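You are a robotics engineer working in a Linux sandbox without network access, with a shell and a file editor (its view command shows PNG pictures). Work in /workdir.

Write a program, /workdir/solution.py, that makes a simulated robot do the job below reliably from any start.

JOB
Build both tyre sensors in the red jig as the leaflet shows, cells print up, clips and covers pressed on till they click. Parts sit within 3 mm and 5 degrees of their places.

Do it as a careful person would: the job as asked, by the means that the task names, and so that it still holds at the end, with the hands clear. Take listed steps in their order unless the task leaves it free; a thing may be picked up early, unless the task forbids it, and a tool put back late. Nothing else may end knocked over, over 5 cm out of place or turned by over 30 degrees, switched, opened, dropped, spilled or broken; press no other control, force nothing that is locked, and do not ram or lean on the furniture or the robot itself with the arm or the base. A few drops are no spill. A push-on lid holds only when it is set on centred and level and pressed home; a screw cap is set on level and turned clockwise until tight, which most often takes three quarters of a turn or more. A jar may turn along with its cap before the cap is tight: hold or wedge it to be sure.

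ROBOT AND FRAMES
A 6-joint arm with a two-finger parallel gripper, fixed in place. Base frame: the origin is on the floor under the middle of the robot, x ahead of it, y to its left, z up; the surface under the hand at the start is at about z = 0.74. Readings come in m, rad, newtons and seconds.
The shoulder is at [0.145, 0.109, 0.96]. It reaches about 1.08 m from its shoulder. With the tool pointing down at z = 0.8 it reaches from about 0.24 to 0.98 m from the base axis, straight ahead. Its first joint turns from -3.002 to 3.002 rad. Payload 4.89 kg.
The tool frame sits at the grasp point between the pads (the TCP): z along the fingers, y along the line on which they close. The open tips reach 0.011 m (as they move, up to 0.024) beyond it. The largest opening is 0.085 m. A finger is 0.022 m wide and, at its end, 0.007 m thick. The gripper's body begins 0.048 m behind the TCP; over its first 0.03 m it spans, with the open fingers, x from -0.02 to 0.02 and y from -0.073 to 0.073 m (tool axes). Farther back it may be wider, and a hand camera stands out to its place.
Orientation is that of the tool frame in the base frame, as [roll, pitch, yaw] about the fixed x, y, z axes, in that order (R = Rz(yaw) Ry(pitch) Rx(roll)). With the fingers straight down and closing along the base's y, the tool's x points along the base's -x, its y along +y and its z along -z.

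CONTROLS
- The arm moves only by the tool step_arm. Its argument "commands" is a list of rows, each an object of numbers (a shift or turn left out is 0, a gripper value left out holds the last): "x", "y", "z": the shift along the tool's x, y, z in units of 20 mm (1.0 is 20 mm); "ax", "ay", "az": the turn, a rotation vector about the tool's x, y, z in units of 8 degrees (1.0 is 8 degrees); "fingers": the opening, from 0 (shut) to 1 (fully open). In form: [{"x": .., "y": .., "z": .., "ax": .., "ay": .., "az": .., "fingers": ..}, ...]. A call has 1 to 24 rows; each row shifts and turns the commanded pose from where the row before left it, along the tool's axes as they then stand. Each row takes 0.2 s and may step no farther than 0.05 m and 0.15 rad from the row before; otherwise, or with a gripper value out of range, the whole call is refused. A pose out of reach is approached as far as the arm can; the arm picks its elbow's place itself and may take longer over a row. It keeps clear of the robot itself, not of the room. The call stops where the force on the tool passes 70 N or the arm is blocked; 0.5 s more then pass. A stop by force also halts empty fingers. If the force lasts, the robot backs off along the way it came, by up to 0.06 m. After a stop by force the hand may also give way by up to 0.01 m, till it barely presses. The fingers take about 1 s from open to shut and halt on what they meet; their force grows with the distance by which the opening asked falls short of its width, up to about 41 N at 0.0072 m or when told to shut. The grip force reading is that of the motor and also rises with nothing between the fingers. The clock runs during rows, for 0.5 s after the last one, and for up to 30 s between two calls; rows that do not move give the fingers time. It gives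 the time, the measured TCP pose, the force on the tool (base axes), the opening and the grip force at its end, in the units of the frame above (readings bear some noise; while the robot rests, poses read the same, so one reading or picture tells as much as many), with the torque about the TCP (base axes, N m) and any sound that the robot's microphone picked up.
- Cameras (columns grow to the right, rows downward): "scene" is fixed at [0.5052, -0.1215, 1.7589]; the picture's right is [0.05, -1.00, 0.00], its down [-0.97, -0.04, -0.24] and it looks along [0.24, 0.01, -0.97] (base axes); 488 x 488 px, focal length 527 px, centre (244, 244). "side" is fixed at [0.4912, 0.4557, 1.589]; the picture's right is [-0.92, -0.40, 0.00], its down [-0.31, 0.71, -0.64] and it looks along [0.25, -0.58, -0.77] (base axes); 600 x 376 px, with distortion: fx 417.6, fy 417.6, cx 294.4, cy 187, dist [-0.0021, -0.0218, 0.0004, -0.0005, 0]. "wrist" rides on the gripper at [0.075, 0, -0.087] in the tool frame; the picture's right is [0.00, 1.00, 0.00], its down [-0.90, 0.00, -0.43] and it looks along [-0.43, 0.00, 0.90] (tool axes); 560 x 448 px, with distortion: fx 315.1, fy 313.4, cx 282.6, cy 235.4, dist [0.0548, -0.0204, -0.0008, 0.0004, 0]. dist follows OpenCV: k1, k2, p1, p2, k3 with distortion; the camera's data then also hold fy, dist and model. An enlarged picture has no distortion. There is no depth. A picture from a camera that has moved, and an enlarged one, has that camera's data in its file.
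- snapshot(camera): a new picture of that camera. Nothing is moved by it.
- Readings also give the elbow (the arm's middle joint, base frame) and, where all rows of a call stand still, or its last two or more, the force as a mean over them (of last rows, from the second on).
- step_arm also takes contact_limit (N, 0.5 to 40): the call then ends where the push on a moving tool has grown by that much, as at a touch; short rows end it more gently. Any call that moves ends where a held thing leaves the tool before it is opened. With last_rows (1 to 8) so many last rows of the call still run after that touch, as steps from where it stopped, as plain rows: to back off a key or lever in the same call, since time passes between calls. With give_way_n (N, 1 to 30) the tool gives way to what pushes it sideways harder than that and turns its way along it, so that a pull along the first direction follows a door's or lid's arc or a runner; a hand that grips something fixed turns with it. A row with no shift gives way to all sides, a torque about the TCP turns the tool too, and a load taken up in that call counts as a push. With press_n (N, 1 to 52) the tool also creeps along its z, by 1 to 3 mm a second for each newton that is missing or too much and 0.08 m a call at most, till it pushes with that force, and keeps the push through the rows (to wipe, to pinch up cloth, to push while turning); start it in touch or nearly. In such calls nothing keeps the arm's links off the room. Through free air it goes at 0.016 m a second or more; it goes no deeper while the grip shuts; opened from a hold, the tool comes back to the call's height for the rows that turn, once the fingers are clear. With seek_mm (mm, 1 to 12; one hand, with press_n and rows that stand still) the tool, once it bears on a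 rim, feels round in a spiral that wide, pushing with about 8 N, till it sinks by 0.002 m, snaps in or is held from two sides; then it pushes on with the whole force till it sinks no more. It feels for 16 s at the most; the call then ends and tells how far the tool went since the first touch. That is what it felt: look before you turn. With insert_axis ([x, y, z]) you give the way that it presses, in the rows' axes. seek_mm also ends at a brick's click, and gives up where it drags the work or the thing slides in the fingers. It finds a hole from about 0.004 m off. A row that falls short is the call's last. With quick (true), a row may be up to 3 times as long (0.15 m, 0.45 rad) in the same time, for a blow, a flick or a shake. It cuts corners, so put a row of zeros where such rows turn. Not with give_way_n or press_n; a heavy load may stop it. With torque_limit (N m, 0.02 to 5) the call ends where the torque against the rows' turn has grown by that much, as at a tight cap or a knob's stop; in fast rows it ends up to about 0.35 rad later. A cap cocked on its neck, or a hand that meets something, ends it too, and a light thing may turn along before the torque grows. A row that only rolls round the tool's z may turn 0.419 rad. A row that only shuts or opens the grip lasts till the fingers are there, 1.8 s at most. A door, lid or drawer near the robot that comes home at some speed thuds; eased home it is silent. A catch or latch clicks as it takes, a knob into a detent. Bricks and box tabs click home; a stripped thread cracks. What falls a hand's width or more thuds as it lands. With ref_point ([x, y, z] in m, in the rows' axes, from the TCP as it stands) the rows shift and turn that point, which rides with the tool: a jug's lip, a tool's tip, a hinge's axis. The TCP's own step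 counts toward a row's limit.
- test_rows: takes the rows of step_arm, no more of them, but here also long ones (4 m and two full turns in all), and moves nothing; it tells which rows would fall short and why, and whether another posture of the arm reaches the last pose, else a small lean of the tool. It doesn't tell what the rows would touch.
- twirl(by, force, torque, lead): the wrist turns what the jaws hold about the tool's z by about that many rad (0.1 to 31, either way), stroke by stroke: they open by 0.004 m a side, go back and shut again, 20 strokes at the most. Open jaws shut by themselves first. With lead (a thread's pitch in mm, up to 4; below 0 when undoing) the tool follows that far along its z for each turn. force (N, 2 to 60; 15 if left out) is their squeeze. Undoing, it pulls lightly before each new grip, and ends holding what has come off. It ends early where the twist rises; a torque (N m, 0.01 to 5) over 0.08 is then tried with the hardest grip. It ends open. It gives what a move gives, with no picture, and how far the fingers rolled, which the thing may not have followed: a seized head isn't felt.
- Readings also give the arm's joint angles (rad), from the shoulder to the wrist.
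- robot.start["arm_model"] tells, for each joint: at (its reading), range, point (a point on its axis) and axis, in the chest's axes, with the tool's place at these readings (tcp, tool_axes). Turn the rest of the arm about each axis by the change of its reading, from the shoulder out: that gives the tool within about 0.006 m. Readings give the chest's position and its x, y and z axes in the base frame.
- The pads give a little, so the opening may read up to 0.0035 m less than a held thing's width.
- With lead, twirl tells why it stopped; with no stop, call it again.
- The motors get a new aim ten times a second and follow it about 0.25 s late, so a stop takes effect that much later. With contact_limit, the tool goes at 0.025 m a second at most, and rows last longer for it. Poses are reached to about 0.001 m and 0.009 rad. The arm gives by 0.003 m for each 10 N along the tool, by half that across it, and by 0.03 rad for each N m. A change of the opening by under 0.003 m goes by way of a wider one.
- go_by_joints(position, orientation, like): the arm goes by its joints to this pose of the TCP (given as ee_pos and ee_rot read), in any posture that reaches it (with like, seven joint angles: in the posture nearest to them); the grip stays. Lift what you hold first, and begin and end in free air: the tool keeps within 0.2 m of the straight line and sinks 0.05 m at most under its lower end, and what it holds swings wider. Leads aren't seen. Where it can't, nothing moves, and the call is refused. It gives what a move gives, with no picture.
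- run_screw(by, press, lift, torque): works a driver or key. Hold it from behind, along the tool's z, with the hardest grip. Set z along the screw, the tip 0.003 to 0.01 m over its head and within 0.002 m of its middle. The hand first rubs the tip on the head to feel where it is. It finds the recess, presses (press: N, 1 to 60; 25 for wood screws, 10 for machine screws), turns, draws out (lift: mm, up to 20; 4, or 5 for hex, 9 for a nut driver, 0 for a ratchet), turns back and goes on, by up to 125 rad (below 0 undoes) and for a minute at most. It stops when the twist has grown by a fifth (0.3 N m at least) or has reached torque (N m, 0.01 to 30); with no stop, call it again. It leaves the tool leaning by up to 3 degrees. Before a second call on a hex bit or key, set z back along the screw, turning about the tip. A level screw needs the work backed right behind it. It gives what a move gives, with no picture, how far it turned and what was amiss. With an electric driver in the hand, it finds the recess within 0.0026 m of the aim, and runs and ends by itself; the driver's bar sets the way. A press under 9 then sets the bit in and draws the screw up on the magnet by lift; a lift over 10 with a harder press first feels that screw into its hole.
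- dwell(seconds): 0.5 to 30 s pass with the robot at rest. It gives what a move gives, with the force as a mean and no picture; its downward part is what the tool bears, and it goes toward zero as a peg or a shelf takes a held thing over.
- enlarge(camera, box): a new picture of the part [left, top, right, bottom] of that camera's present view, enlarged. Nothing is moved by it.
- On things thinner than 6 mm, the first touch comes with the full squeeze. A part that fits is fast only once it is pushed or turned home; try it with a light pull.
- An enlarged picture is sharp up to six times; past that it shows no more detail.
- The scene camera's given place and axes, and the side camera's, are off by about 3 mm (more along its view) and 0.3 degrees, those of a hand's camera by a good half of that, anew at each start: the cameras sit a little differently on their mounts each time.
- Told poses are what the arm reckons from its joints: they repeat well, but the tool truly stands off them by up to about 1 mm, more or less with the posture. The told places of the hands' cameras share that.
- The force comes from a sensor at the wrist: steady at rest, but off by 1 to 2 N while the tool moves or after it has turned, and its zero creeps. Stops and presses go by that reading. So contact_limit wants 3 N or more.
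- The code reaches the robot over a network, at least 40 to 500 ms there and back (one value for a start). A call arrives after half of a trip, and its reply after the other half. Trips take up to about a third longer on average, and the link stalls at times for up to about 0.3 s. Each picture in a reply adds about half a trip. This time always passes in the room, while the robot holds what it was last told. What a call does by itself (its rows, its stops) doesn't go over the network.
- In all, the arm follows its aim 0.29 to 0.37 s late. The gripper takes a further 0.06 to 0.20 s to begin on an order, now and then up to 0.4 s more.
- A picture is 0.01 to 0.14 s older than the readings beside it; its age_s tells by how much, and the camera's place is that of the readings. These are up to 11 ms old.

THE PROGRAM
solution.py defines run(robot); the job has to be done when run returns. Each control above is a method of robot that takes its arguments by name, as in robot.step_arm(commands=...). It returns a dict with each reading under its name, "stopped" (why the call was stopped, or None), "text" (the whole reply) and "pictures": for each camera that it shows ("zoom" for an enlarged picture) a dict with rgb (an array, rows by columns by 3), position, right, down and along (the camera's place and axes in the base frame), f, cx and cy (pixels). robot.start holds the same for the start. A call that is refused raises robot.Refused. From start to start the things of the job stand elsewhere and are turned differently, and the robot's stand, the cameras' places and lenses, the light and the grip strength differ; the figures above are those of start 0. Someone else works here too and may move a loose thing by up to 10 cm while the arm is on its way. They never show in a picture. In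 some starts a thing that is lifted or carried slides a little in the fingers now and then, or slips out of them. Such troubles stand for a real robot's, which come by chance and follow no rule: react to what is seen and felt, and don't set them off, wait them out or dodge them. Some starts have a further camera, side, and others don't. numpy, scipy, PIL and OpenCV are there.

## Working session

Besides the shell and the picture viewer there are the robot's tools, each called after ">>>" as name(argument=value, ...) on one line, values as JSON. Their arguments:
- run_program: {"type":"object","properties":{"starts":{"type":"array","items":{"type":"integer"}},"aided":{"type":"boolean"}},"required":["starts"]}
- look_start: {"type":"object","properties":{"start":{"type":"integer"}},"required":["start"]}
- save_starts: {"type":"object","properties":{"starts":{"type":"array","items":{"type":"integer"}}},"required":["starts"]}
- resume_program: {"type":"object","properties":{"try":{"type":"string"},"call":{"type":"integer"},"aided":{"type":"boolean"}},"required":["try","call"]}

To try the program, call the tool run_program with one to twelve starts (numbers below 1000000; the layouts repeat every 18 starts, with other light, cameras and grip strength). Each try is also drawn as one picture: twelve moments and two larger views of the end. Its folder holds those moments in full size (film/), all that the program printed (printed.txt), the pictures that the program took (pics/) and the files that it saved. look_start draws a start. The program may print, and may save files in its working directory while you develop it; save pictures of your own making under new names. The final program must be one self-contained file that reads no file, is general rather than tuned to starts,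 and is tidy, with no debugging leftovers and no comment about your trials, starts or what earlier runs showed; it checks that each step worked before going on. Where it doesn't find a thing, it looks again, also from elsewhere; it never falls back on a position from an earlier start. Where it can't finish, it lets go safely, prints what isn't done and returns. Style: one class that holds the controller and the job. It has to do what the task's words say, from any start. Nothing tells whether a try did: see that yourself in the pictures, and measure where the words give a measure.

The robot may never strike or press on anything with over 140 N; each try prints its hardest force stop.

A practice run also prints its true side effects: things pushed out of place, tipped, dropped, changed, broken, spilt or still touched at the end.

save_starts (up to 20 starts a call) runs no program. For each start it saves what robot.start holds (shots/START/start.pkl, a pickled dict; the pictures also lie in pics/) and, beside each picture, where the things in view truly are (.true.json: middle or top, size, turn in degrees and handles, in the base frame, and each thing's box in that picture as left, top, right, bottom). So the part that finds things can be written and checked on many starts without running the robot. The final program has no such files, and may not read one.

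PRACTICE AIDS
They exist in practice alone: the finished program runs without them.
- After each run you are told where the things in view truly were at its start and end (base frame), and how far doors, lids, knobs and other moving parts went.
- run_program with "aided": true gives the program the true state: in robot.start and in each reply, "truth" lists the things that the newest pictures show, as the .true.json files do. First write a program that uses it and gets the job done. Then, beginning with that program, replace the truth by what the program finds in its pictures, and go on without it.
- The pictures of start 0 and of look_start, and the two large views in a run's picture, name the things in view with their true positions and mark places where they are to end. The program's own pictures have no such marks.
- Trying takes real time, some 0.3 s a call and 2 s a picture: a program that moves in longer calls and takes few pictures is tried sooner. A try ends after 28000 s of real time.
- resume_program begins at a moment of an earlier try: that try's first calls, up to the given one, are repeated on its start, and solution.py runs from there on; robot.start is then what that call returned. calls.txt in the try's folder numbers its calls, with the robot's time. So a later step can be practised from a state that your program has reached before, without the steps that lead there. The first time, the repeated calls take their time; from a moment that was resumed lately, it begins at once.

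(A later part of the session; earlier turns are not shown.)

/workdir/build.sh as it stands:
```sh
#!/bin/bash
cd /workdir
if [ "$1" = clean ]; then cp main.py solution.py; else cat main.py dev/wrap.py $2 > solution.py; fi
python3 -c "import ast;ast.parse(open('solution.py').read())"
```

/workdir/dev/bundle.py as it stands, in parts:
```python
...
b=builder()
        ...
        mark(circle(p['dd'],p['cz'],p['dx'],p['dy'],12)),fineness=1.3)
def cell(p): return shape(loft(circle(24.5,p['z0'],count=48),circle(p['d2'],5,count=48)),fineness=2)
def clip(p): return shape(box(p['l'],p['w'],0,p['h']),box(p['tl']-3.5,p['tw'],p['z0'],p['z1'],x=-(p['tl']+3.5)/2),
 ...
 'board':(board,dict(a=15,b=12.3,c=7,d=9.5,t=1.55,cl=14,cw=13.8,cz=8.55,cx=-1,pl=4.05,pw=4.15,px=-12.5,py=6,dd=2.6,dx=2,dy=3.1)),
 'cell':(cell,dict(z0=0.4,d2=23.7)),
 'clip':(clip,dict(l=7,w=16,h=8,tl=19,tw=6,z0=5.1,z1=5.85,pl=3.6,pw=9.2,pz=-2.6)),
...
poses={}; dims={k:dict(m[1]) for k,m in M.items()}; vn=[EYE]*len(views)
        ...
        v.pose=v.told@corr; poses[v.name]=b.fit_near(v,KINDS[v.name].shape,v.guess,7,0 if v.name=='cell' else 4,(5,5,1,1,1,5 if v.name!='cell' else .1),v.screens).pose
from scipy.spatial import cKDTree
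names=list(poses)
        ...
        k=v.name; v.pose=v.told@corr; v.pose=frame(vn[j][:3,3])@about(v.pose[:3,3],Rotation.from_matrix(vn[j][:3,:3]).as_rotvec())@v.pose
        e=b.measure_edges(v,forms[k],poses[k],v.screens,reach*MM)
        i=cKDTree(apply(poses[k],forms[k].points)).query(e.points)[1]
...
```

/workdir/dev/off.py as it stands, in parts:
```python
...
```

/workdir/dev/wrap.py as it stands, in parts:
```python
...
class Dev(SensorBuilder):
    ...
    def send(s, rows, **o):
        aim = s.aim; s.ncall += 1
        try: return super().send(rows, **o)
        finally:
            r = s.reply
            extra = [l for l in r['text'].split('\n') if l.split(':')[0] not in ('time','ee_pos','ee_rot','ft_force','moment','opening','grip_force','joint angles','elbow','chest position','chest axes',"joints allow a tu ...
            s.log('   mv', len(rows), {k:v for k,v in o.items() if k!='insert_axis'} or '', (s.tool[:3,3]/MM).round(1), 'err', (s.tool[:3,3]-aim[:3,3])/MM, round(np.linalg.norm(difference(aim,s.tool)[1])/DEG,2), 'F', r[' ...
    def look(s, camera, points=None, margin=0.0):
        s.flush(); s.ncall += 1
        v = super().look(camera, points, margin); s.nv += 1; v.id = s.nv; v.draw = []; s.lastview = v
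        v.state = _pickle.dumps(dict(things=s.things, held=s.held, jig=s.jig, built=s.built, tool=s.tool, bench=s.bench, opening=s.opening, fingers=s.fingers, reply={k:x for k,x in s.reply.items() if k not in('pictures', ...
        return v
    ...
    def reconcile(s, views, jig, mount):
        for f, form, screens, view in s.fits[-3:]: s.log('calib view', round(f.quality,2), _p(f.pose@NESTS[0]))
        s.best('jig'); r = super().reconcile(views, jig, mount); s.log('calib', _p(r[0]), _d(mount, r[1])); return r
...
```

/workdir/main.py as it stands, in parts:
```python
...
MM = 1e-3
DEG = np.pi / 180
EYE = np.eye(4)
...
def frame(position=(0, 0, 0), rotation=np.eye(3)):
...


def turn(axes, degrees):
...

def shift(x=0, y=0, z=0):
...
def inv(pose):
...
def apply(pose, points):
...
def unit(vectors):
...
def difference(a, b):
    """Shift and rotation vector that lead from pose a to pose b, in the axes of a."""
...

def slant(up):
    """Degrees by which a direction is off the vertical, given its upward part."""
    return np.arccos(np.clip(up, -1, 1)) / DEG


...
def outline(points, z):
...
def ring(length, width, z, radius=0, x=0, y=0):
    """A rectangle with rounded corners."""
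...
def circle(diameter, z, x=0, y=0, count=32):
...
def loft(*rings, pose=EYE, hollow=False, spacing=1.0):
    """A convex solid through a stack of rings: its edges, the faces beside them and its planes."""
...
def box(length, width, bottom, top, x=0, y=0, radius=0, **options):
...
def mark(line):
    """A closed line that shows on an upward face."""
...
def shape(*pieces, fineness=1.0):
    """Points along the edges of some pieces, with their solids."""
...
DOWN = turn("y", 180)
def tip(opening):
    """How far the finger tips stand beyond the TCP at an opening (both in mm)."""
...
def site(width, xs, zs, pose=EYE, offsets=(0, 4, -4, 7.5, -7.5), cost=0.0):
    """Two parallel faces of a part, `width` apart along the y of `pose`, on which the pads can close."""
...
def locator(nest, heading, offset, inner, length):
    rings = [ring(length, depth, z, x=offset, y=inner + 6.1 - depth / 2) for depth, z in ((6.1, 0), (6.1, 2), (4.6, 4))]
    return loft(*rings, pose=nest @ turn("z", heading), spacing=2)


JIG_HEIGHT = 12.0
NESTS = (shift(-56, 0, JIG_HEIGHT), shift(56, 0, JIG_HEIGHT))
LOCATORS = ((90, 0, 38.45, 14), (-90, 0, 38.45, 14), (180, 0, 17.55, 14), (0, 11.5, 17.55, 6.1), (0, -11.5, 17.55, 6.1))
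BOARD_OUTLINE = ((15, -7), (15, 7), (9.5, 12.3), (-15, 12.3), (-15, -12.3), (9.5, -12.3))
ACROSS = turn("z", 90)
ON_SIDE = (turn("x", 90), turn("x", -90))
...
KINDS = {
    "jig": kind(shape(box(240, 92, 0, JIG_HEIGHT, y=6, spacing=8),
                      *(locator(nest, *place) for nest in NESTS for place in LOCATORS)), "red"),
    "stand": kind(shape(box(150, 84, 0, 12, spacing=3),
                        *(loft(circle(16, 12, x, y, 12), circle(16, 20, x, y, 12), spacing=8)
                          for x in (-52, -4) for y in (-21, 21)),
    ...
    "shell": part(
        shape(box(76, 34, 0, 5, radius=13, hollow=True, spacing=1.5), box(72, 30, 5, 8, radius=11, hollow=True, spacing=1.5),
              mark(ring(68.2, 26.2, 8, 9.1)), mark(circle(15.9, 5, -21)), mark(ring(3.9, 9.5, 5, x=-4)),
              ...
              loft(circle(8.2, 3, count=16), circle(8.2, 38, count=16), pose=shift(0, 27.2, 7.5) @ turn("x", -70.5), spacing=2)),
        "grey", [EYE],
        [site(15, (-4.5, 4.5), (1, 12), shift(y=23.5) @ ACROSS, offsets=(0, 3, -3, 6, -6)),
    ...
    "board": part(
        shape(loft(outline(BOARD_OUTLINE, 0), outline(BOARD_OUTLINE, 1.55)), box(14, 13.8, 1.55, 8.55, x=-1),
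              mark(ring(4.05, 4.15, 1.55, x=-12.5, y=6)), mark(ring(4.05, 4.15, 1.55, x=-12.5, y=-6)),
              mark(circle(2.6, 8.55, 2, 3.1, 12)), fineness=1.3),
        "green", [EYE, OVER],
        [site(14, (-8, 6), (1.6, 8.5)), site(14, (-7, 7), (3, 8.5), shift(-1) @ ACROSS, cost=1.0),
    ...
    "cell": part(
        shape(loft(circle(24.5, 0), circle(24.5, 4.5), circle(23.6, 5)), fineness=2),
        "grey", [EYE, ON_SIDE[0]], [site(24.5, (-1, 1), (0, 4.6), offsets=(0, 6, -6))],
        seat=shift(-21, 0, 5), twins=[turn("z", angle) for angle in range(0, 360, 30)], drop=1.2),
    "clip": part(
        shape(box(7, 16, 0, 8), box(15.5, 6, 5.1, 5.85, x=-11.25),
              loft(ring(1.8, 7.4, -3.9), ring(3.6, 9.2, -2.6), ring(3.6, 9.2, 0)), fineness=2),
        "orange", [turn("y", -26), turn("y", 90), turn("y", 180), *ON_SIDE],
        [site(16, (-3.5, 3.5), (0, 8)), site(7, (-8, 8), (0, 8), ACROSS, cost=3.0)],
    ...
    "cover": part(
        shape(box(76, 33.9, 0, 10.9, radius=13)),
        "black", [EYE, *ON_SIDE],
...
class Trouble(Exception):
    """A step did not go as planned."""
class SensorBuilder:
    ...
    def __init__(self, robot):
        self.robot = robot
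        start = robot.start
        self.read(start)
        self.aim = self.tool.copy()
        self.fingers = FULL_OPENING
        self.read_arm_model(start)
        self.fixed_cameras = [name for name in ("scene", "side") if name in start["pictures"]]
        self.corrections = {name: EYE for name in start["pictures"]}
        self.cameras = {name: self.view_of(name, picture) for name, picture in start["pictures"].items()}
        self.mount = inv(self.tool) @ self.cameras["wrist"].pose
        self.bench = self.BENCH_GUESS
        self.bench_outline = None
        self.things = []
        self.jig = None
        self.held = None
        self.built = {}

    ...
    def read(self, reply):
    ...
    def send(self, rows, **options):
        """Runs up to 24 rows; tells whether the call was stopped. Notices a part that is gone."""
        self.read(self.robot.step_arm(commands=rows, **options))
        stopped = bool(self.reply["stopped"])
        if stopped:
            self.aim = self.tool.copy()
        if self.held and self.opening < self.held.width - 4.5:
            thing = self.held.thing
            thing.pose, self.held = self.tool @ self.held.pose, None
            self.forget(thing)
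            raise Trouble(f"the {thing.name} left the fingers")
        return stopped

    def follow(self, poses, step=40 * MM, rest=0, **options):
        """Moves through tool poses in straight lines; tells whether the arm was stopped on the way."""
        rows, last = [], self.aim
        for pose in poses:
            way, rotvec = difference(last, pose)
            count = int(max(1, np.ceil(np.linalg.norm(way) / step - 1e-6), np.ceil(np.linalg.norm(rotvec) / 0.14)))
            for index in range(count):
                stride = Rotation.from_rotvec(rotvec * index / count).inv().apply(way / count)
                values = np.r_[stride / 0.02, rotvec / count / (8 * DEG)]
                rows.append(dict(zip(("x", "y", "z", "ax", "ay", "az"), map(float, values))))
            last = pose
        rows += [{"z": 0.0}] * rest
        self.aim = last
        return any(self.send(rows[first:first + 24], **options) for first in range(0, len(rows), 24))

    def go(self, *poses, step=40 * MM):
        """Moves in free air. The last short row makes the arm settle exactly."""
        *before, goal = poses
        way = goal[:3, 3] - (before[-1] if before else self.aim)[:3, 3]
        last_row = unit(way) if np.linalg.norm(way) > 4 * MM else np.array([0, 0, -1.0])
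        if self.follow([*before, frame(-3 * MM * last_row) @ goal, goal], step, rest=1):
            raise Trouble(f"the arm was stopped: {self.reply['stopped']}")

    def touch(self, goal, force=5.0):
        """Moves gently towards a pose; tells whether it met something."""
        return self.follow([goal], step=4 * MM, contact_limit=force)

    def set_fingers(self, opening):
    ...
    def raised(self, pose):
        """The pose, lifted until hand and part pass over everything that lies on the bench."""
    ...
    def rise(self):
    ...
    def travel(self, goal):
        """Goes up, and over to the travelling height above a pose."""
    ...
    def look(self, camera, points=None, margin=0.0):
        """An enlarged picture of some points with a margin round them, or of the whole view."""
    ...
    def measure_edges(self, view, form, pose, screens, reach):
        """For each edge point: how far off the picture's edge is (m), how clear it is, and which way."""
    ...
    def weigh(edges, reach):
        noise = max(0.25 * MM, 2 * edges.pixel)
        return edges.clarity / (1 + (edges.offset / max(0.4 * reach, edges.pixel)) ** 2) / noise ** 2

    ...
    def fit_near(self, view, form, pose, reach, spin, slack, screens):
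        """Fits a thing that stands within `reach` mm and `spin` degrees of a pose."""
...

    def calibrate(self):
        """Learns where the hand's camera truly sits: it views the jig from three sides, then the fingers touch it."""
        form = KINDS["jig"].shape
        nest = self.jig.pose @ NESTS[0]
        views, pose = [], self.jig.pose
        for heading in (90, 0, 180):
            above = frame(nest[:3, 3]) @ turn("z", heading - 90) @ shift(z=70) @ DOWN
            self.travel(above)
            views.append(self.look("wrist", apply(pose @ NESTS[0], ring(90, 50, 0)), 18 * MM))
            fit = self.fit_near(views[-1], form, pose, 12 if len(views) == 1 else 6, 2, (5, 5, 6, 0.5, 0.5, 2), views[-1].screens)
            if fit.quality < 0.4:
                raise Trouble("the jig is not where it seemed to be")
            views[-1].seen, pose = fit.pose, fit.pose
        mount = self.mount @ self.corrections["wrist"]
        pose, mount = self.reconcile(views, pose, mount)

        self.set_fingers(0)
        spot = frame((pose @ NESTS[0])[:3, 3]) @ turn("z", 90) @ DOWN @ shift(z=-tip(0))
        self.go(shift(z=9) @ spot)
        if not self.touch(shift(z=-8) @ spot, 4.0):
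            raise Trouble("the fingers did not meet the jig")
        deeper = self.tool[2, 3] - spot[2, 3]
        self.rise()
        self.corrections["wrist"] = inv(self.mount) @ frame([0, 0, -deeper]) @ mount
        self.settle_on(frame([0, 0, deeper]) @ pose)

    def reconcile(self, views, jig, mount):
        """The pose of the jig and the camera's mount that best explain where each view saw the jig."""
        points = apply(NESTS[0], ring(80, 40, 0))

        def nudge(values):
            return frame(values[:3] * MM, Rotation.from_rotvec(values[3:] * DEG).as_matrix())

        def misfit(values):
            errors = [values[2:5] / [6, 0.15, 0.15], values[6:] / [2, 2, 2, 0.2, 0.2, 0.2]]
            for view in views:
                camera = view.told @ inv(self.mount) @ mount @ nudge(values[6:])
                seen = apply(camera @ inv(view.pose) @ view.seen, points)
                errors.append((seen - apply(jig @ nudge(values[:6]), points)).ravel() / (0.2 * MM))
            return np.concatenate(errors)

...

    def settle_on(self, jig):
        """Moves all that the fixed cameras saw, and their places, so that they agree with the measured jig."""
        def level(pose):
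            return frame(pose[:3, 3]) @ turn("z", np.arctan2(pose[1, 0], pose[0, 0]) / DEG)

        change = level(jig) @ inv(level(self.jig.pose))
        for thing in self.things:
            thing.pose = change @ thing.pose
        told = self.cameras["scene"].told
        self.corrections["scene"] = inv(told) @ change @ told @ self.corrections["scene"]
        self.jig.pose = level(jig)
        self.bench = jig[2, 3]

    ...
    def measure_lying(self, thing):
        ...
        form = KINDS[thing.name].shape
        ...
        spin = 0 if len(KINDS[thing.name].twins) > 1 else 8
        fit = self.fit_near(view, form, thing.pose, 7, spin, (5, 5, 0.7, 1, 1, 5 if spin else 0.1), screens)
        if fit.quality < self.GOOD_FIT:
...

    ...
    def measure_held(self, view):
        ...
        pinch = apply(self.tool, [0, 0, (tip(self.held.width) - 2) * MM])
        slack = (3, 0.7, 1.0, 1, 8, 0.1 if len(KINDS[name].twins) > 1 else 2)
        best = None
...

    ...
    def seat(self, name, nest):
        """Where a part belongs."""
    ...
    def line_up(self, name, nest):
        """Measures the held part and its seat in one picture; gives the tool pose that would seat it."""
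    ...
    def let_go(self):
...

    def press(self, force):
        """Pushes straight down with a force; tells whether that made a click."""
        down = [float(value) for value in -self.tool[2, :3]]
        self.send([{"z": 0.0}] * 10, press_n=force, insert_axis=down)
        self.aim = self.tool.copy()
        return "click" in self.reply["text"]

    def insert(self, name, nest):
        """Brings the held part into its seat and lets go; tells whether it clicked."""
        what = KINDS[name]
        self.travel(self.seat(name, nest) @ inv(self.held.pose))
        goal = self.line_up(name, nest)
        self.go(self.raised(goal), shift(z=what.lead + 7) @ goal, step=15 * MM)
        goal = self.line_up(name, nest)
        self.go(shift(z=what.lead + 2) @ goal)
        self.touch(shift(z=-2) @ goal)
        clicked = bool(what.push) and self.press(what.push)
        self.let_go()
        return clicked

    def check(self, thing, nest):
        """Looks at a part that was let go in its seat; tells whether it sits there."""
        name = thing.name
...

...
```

View /tmp/m.jpg

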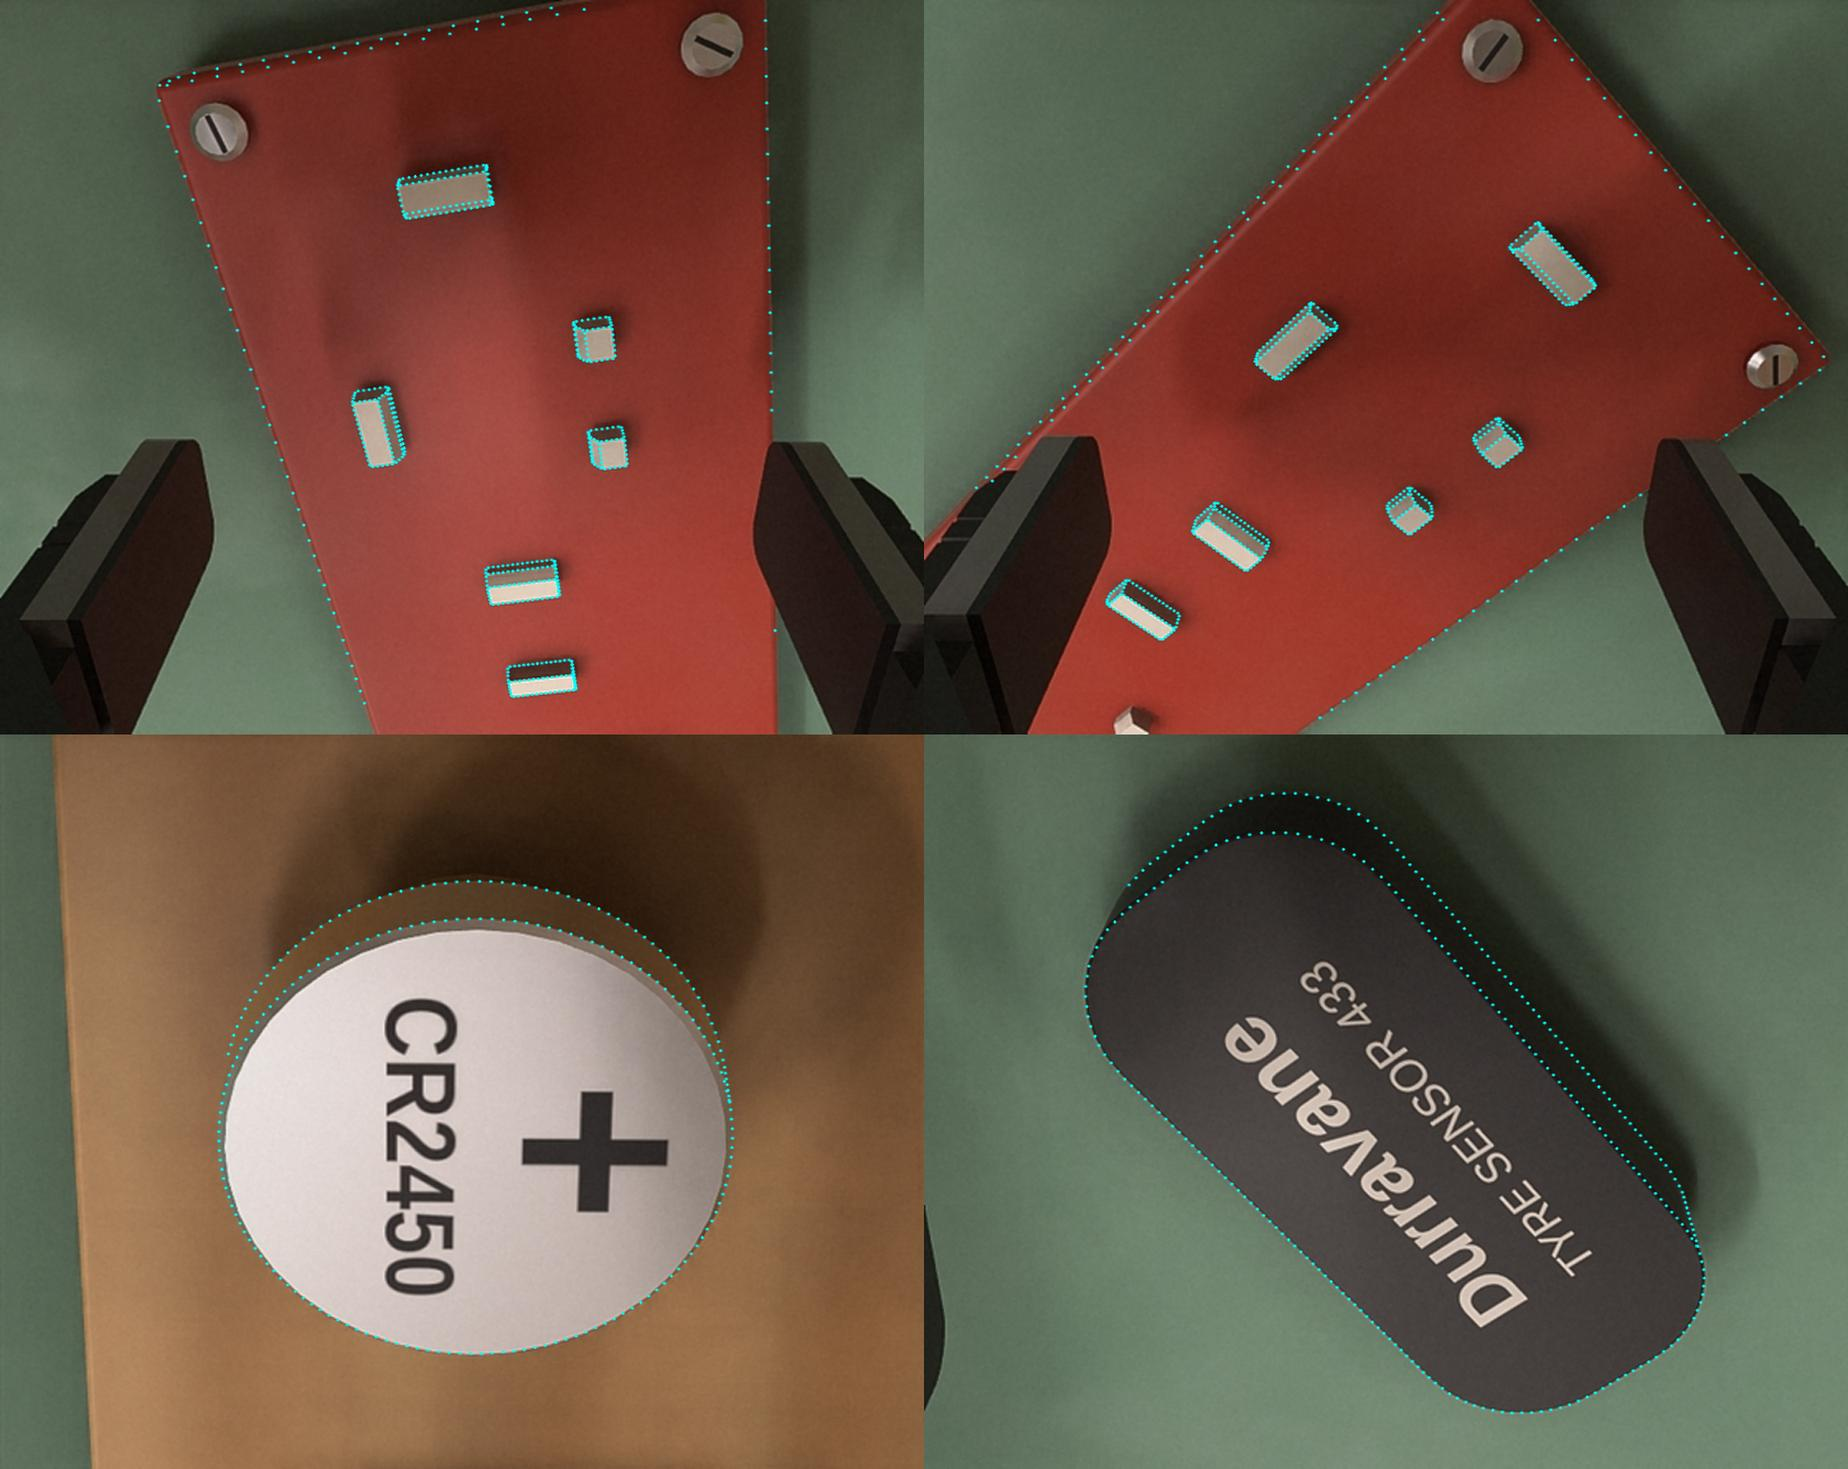

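```bash
cd /workdir && python3 - <<'E'
s=open('dev/bundle.py').read()
s=s.replace("shape(loft(circle(24.5,p['z0'],count=48),circle(p['d2'],5,count=48)),fineness=2)","shape(loft(circle(p['d'],p['z0'],count=48),circle(p['d'],p['z1'],count=48),circle(p['d2'],5,count=48)),fineness=2)")
s=s.replace("dict(z0=0.4,d2=23.7)","dict(z0=1.1,d=24.5,z1=4.6,d2=23.8)")
s=s.replace("from scipy.spatial import cKDTree","poses['cell']=frame([.88383,-.30906,.7599]); corr=frame(np.array([-.13,-.77,-.99])*MM,Rotation.from_euler('xyz',[-.2,-.13,-.34],degrees=True).as_matrix())\nfrom scipy.spatial import cKDTree")
s=s.replace("e=b.measure_edges(v,forms[k],poses[k],v.screens,reach*MM)","e=b.measure_edges(v,forms[k],poses[k],v.screens,reach*MM if k!='cell' else .15*MM)")
open('dev/bundle.py','w').write(s)
E
python3 dev/bundle.py | grep -E "corr|cell"
```

```text
corr [-0.17 -0.87 -0.87][-0.22 -0.12 -0.36]
cell [ 883.83 -309.07  760.06][ 0.   -0.01 -0.56] med 0.015 {'z0': 0.79, 'd': 24.47, 'z1': 4.47, 'd2': 23.81}
```

View /tmp/o30.png

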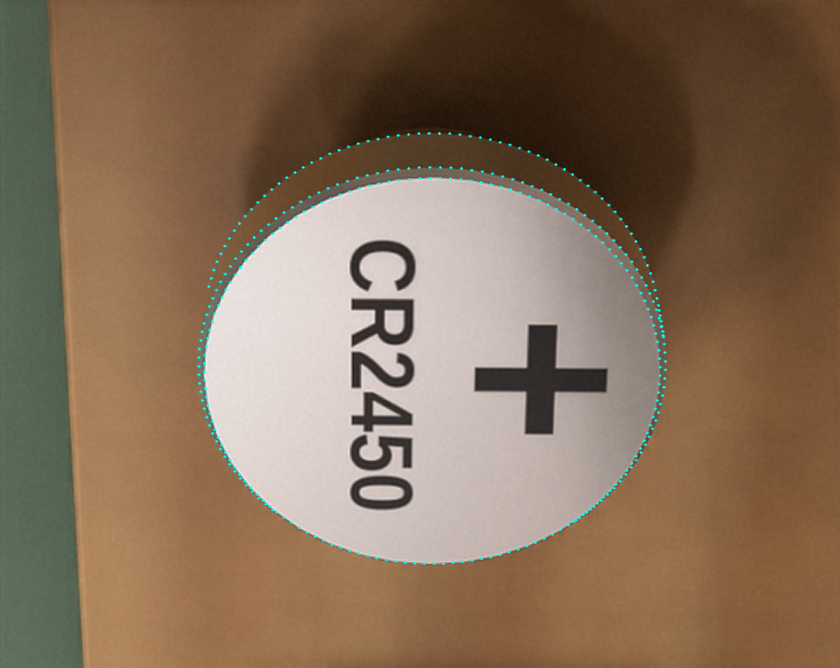

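```bash
cd /workdir && python3 - <<'E'
s=open('main.py').read()
def rep(a,b,n=1):
    global s
    assert s.count(a)>=1,a
    s=s.replace(a,b)
def between(a,b,new):
    global s
    i=s.index(a); j=s.index(b,i); s=s[:i]+new+s[j:]
rep("rings = [ring(length, depth, z, x=offset, y=inner + 6.1 - depth / 2) for depth, z in ((6.1, 0), (6.1, 2), (4.6, 4))]",
    "rings = [ring(length, depth, z, x=offset, y=inner + 6.15 - depth / 2) for depth, z in ((6.15, 0), (6.15, 1.8), (4.65, 4))]")
rep("LOCATORS = ((90, 0, 38.45, 14), (-90, 0, 38.45, 14), (180, 0, 17.55, 14), (0, 11.5, 17.55, 6.1), (0, -11.5, 17.55, 6.1))",
    "LOCATORS = ((90, 0, 38.4, 14.1), (-90, 0, 38.4, 14.1), (180, 0, 17.4, 14.1), (0, 11.5, 17.4, 6.15), (0, -11.5, 17.4, 6.15))")
rep("BOARD_OUTLINE = ((15, -7), (15, 7), (9.5, 12.3), (-15, 12.3), (-15, -12.3), (9.5, -12.3))",
    "BOARD_OUTLINE = ((14.95, -7), (14.95, 7), (9.5, 12.25), (-14.95, 12.25), (-14.95, -12.25), (9.5, -12.25))")
rep("box(240, 92, 0, JIG_HEIGHT, y=6, spacing=8)","box(241.4, 92.6, 0, JIG_HEIGHT - 0.3, y=5, spacing=10)")
between('        shape(box(76, 34, 0, 5, radius=13, hollow','        "grey", [EYE],','''        shape(box(76.05, 34.05, 0, 5.05, radius=13, spacing=1.5), box(72.1, 30.1, 5.05, 8, radius=11, hollow=True, spacing=1.5),
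              mark(ring(68.25, 26.3, 8, 9.15)), mark(circle(15.9, 5.1, -21)), mark(ring(3.9, 9.5, 5.05, x=-4)),
              mark(ring(12.9, 4.4, 7.7, x=-5.05, y=10.85)), mark(ring(12.9, 4.4, 7.7, x=-5.05, y=-10.85)),
              box(14.5, 8.7, 0.3, 11.8, y=23.35),
              loft(circle(8.3, 3, count=16), circle(8.3, 37.2, count=16), pose=shift(0, 27.2, 7.6) @ turn("x", -71.1), spacing=2)),
''')
between('        shape(loft(outline(BOARD_OUTLINE, 0)','        "green", [EYE','''        shape(loft(outline(BOARD_OUTLINE, 0), outline(BOARD_OUTLINE, 1.57)), box(13.77, 13.74, 1.57, 8.55, x=-1),
              mark(ring(4.08, 4.15, 1.57, x=-12.4, y=6)), mark(ring(4.08, 4.15, 1.57, x=-12.4, y=-6)),
              mark(circle(2.5, 8.55, 2, 3, 12)), fineness=1.3),
''')
rep("shape(loft(circle(24.5, 0), circle(24.5, 4.5), circle(23.6, 5)), fineness=2)","shape(loft(circle(22.6, 0), circle(24.5, 0.8), circle(24.5, 4.5), circle(23.85, 5)), fineness=2)")
rep('"grey", [EYE, ON_SIDE[0]], [site(24.5','"grey", [EYE, turn("y", 90)], [site(24.5')
rep("drop=1.2)","drop=1.7)")
rep("shape(box(7, 16, 0, 8), box(15.5, 6, 5.1, 5.85, x=-11.25),","shape(box(6.96, 15.85, 0, 7.93), box(15.42, 5.95, 5.06, 5.72, x=-11.21),")
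rep("loft(ring(1.8, 7.4, -3.9), ring(3.6, 9.2, -2.6), ring(3.6, 9.2, 0))","loft(ring(2.2, 7.8, -3.9), ring(3.45, 9.05, -3.1), ring(3.45, 9.05, 0))")
rep('turn("y", -26)','turn("y", -25)')
rep("shape(box(76, 33.9, 0, 10.9, radius=13))","shape(box(75.7, 33.8, 0, 10.95, radius=12.8))")
# weights
rep('''        noise = max(0.25 * MM, 2 * edges.pixel)
        return edges.clarity / (1 + (edges.offset / max(0.4 * reach, edges.pixel)) ** 2) / noise ** 2''',
'''        """Neighbouring edge points err alike, so all of them count as only thirty measurements."""
        noise = max(0.2 * MM, 1.2 * edges.pixel)
        return edges.clarity / (1 + (edges.offset / max(0.4 * reach, edges.pixel)) ** 2) / noise ** 2 * 30 / len(edges.offset)''')
# motion
rep('''        stopped = bool(self.reply["stopped"])
        if stopped:
            self.aim = self.tool.copy()
''','''        stopped = bool(self.reply["stopped"])
''')
rep("        rows, last = [], self.aim\n","        rows, last = [], self.tool\n")
rep("        self.aim = last\n","")
rep("        self.aim = self.tool.copy()\n","")
s=s.replace("self.aim","self.tool")
rep('''    def touch(self, goal, force=5.0):''','''    def settle(self, goal):
        """Goes to a pose near by, again and again if need be, until the arm's friction leaves no error."""
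        for _ in range(4):
            self.go(shift(1.5, 1.5, 2) @ goal, goal)
            way, rotvec = difference(self.tool, goal)
            if np.abs(self.tool[:2, :3] @ way).max() < 0.25 * MM and np.linalg.norm(rotvec) < 0.4 * DEG:
                break

    def touch(self, goal, force=5.0):''')
rep('''        """Moves in free air. The last short row makes the arm settle exactly."""
        *before, goal = poses
        way = goal[:3, 3] - (before[-1] if before else self.tool)[:3, 3]
        last_row = unit(way) if np.linalg.norm(way) > 4 * MM else np.array([0, 0, -1.0])
        if self.follow([*before, frame(-3 * MM * last_row) @ goal, goal], step, rest=1):
''','''        """Moves in free air."""
        if self.follow(poses, step, rest=1):
''')
between("    def calibrate(self):","    def settle_on(self, jig):",'''    def calibrate(self):
        """Learns where the hand's camera truly sits: it views the jig from several sides, then the fingers touch it."""
        form = KINDS["jig"].shape
        views, pose = [], self.jig.pose
        for nest, heading in ((1, 0), (1, -90), (0, 90), (0, 0)):
            self.travel(frame((pose @ NESTS[nest])[:3, 3]) @ turn("z", heading) @ shift(z=55) @ DOWN)
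            views.append(self.look("wrist", apply(pose @ NESTS[nest], ring(90, 50, 0)), 18 * MM))
            fit = self.fit_near(views[-1], form, pose, 12 if len(views) == 1 else 6, 2, (5, 5, 6, 0.5, 0.5, 2), views[-1].screens)
            if fit.quality < 0.4:
                raise Trouble("the jig is not where it seemed to be")
            views[-1].seen, pose = fit.pose, fit.pose
        pose, mount = self.reconcile(views, pose, self.mount @ self.corrections["wrist"])

        self.set_fingers(0)
        spot = frame((pose @ NESTS[0])[:3, 3]) @ turn("z", 90) @ DOWN @ shift(z=-tip(0))
        self.go(shift(z=9) @ spot)
        if not self.touch(shift(z=-8) @ spot, 4.0):
            raise Trouble("the fingers did not meet the jig")
        deeper = self.tool[2, 3] - spot[2, 3]
        self.rise()
        self.corrections["wrist"] = inv(self.mount) @ frame([0, 0, -deeper]) @ mount
        self.settle_on(frame([0, 0, deeper]) @ pose)

    def reconcile(self, views, jig, mount):
        """The level pose of the jig and the camera's mount that best explain the edges in all views."""
        sights = []
        for view in views:
            edges = self.measure_edges(view, KINDS["jig"].shape, view.seen, view.screens, 0.2 * MM)
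            found = apply(inv(view.pose), edges.points + edges.across * edges.offset[:, None])
            sights.append((view.told @ inv(self.mount), apply(inv(view.seen), edges.points), found,
                           edges.across @ view.pose[:3, :3], np.sqrt(self.weigh(edges, 0.2 * MM))))

        def poses(values):
            return (shift(*values[:3]) @ level(jig) @ turn("z", values[3]),
                    mount @ shift(*values[4:7]) @ turn("xyz", values[7:]))

        def misfit(values):
            errors = [values[2:3] / 6, values[4:] / [2, 2, 2, 0.25, 0.25, 0.25]]
            new_jig, new_mount = poses(values)
            for tool, points, found, across, weights in sights:
                local = apply(inv(tool @ new_mount) @ new_jig, points)
                errors.append(((local * found[:, 2:] / local[:, 2:] - found) * across).sum(1) * weights)
            return np.concatenate(errors)

        return poses(least_squares(misfit, np.zeros(10)).x)

''')
rep('''        def level(pose):
            return frame(pose[:3, 3]) @ turn("z", np.arctan2(pose[1, 0], pose[0, 0]) / DEG)

        change = level(jig)''','''        change = jig''')
rep("self.jig.pose = level(jig)","self.jig.pose = jig")
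rep('''def slant(up):''','''def level(pose):
    """The pose with its tilt taken out."""
    return frame(pose[:3, 3]) @ turn("z", np.arctan2(pose[1, 0], pose[0, 0]) / DEG)


def slant(up):''')
rep("(5, 5, 0.7, 1, 1, 5 if spin else 0.1)","(5, 5, 0.4, 0.5, 0.5, 5 if spin else 0.1)")
rep("slack = (3, 0.7, 1.0, 1, 8,","slack = (3, 0.7, 0.5, 1, 5,")
between("    def press(self, force):","    def check(self, thing",'''    def press(self, force):
        """Pushes straight down with a force and eases off again; tells whether that made a click."""
        down = [float(value) for value in -self.tool[2, :3]]
        self.send([{"z": 0.0}] * 10, press_n=force, insert_axis=down)
        clicked = "click" in self.reply["text"]
        self.send([{"z": 0.0}] * 8, press_n=1.5, insert_axis=down)
        return clicked

    def insert(self, name, nest):
        """Brings the held part into its seat and lets go; tells whether it clicked."""
        what = KINDS[name]
        self.travel(self.seat(name, nest) @ inv(self.held.pose))
        goal = self.line_up(name, nest)
        self.go(self.raised(goal), shift(z=what.lead + 4) @ goal, step=15 * MM)
        goal = self.line_up(name, nest)
        self.settle(shift(z=what.lead + 1.5) @ goal)
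        self.touch(shift(z=-3) @ goal, 4.0)
        clicked = bool(what.push) and self.press(what.push)
        self.let_go()
        return clicked

''')
open('main.py','w').write(s)
w=open('dev/wrap.py').read()
w=w.replace("aim = s.aim; s.ncall += 1","aim = s.goal if getattr(s,'goal',None) is not None else s.tool; s.ncall += 1")
w=w.replace("    def look(s, camera","    def follow(s, poses, *a, **k):\n        s.goal = poses[-1] if len(poses) else None\n        try: return super().follow(poses, *a, **k)\n        finally: s.goal = None\n    def look(s, camera")
w=w.replace("for f, form, screens, view in s.fits[-3:]","for f, form, screens, view in s.fits[-4:]").replace("'chest axes',","'chest axes','mean force',")
open('dev/wrap.py','w').write(w)
E
grep -n "self.tool = self.tool\|self.tool.copy" main.py; ./build.sh dev
```

```text
(no output)
```

>>> run_program(starts=[0])

```text
start 0: the program ran to its end; ended at 276 s after 171 calls; force stops 0; side effects: none; picture: runs/012_start0/film.png
truly, at the start (base frame, m): sensor shell middle [0.688, -0.09, 0.752], turned 179.0 degrees; radio board middle [0.875, -0.357, 0.764], turned -101.0 degrees; button cell middle [0.883, -0.31, 0.762], turned -101.0 degrees; sensor shell middle [0.883, 0.229, 0.752], turned 26.0 degrees; radio board middle [0.916, -0.365, 0.764], turned -101.0 degrees; button cell middle [0.925, -0.317, 0.762], turned -101.0 degrees; contact clip middle [0.767, -0.2, 0.742], turned -89.0 degrees; snap cover middle [0.826, 0.108, 0.746], turned 137.0 degrees; contact clip middle [0.671, -0.26, 0.742], turned 154.0 degrees; snap cover middle [0.643, 0.052, 0.746], turned 118.0 degrees
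truly, at the end (base frame, m): sensor shell middle [0.874, -0.044, 0.764], turned -90.0 degrees; radio board middle [0.85, -0.062, 0.761], turned -89.0 degrees; button cell middle [0.85, -0.023, 0.759], turned -161.0 degrees; sensor shell middle [0.873, -0.156, 0.764], turned -90.0 degrees; radio board middle [0.849, -0.174, 0.761], turned -90.0 degrees; button cell middle [0.925, -0.317, 0.762], turned -101.0 degrees; contact clip middle [0.85, -0.033, 0.76], turned -89.0 degrees; snap cover middle [0.85, -0.044, 0.763], turned -90.0 degrees; contact clip middle [0.671, -0.26, 0.742], turned 154.0 degrees; snap cover middle [0.643, 0.052, 0.746], turned 118.0 degrees; small parts stand middle [0.894, -0.365, 0.75], turned -101.0 degrees; leaflet middle [1.102, -0.098, 0.873], turned -88.0 degrees
cell 2: no way to grip the cell
```

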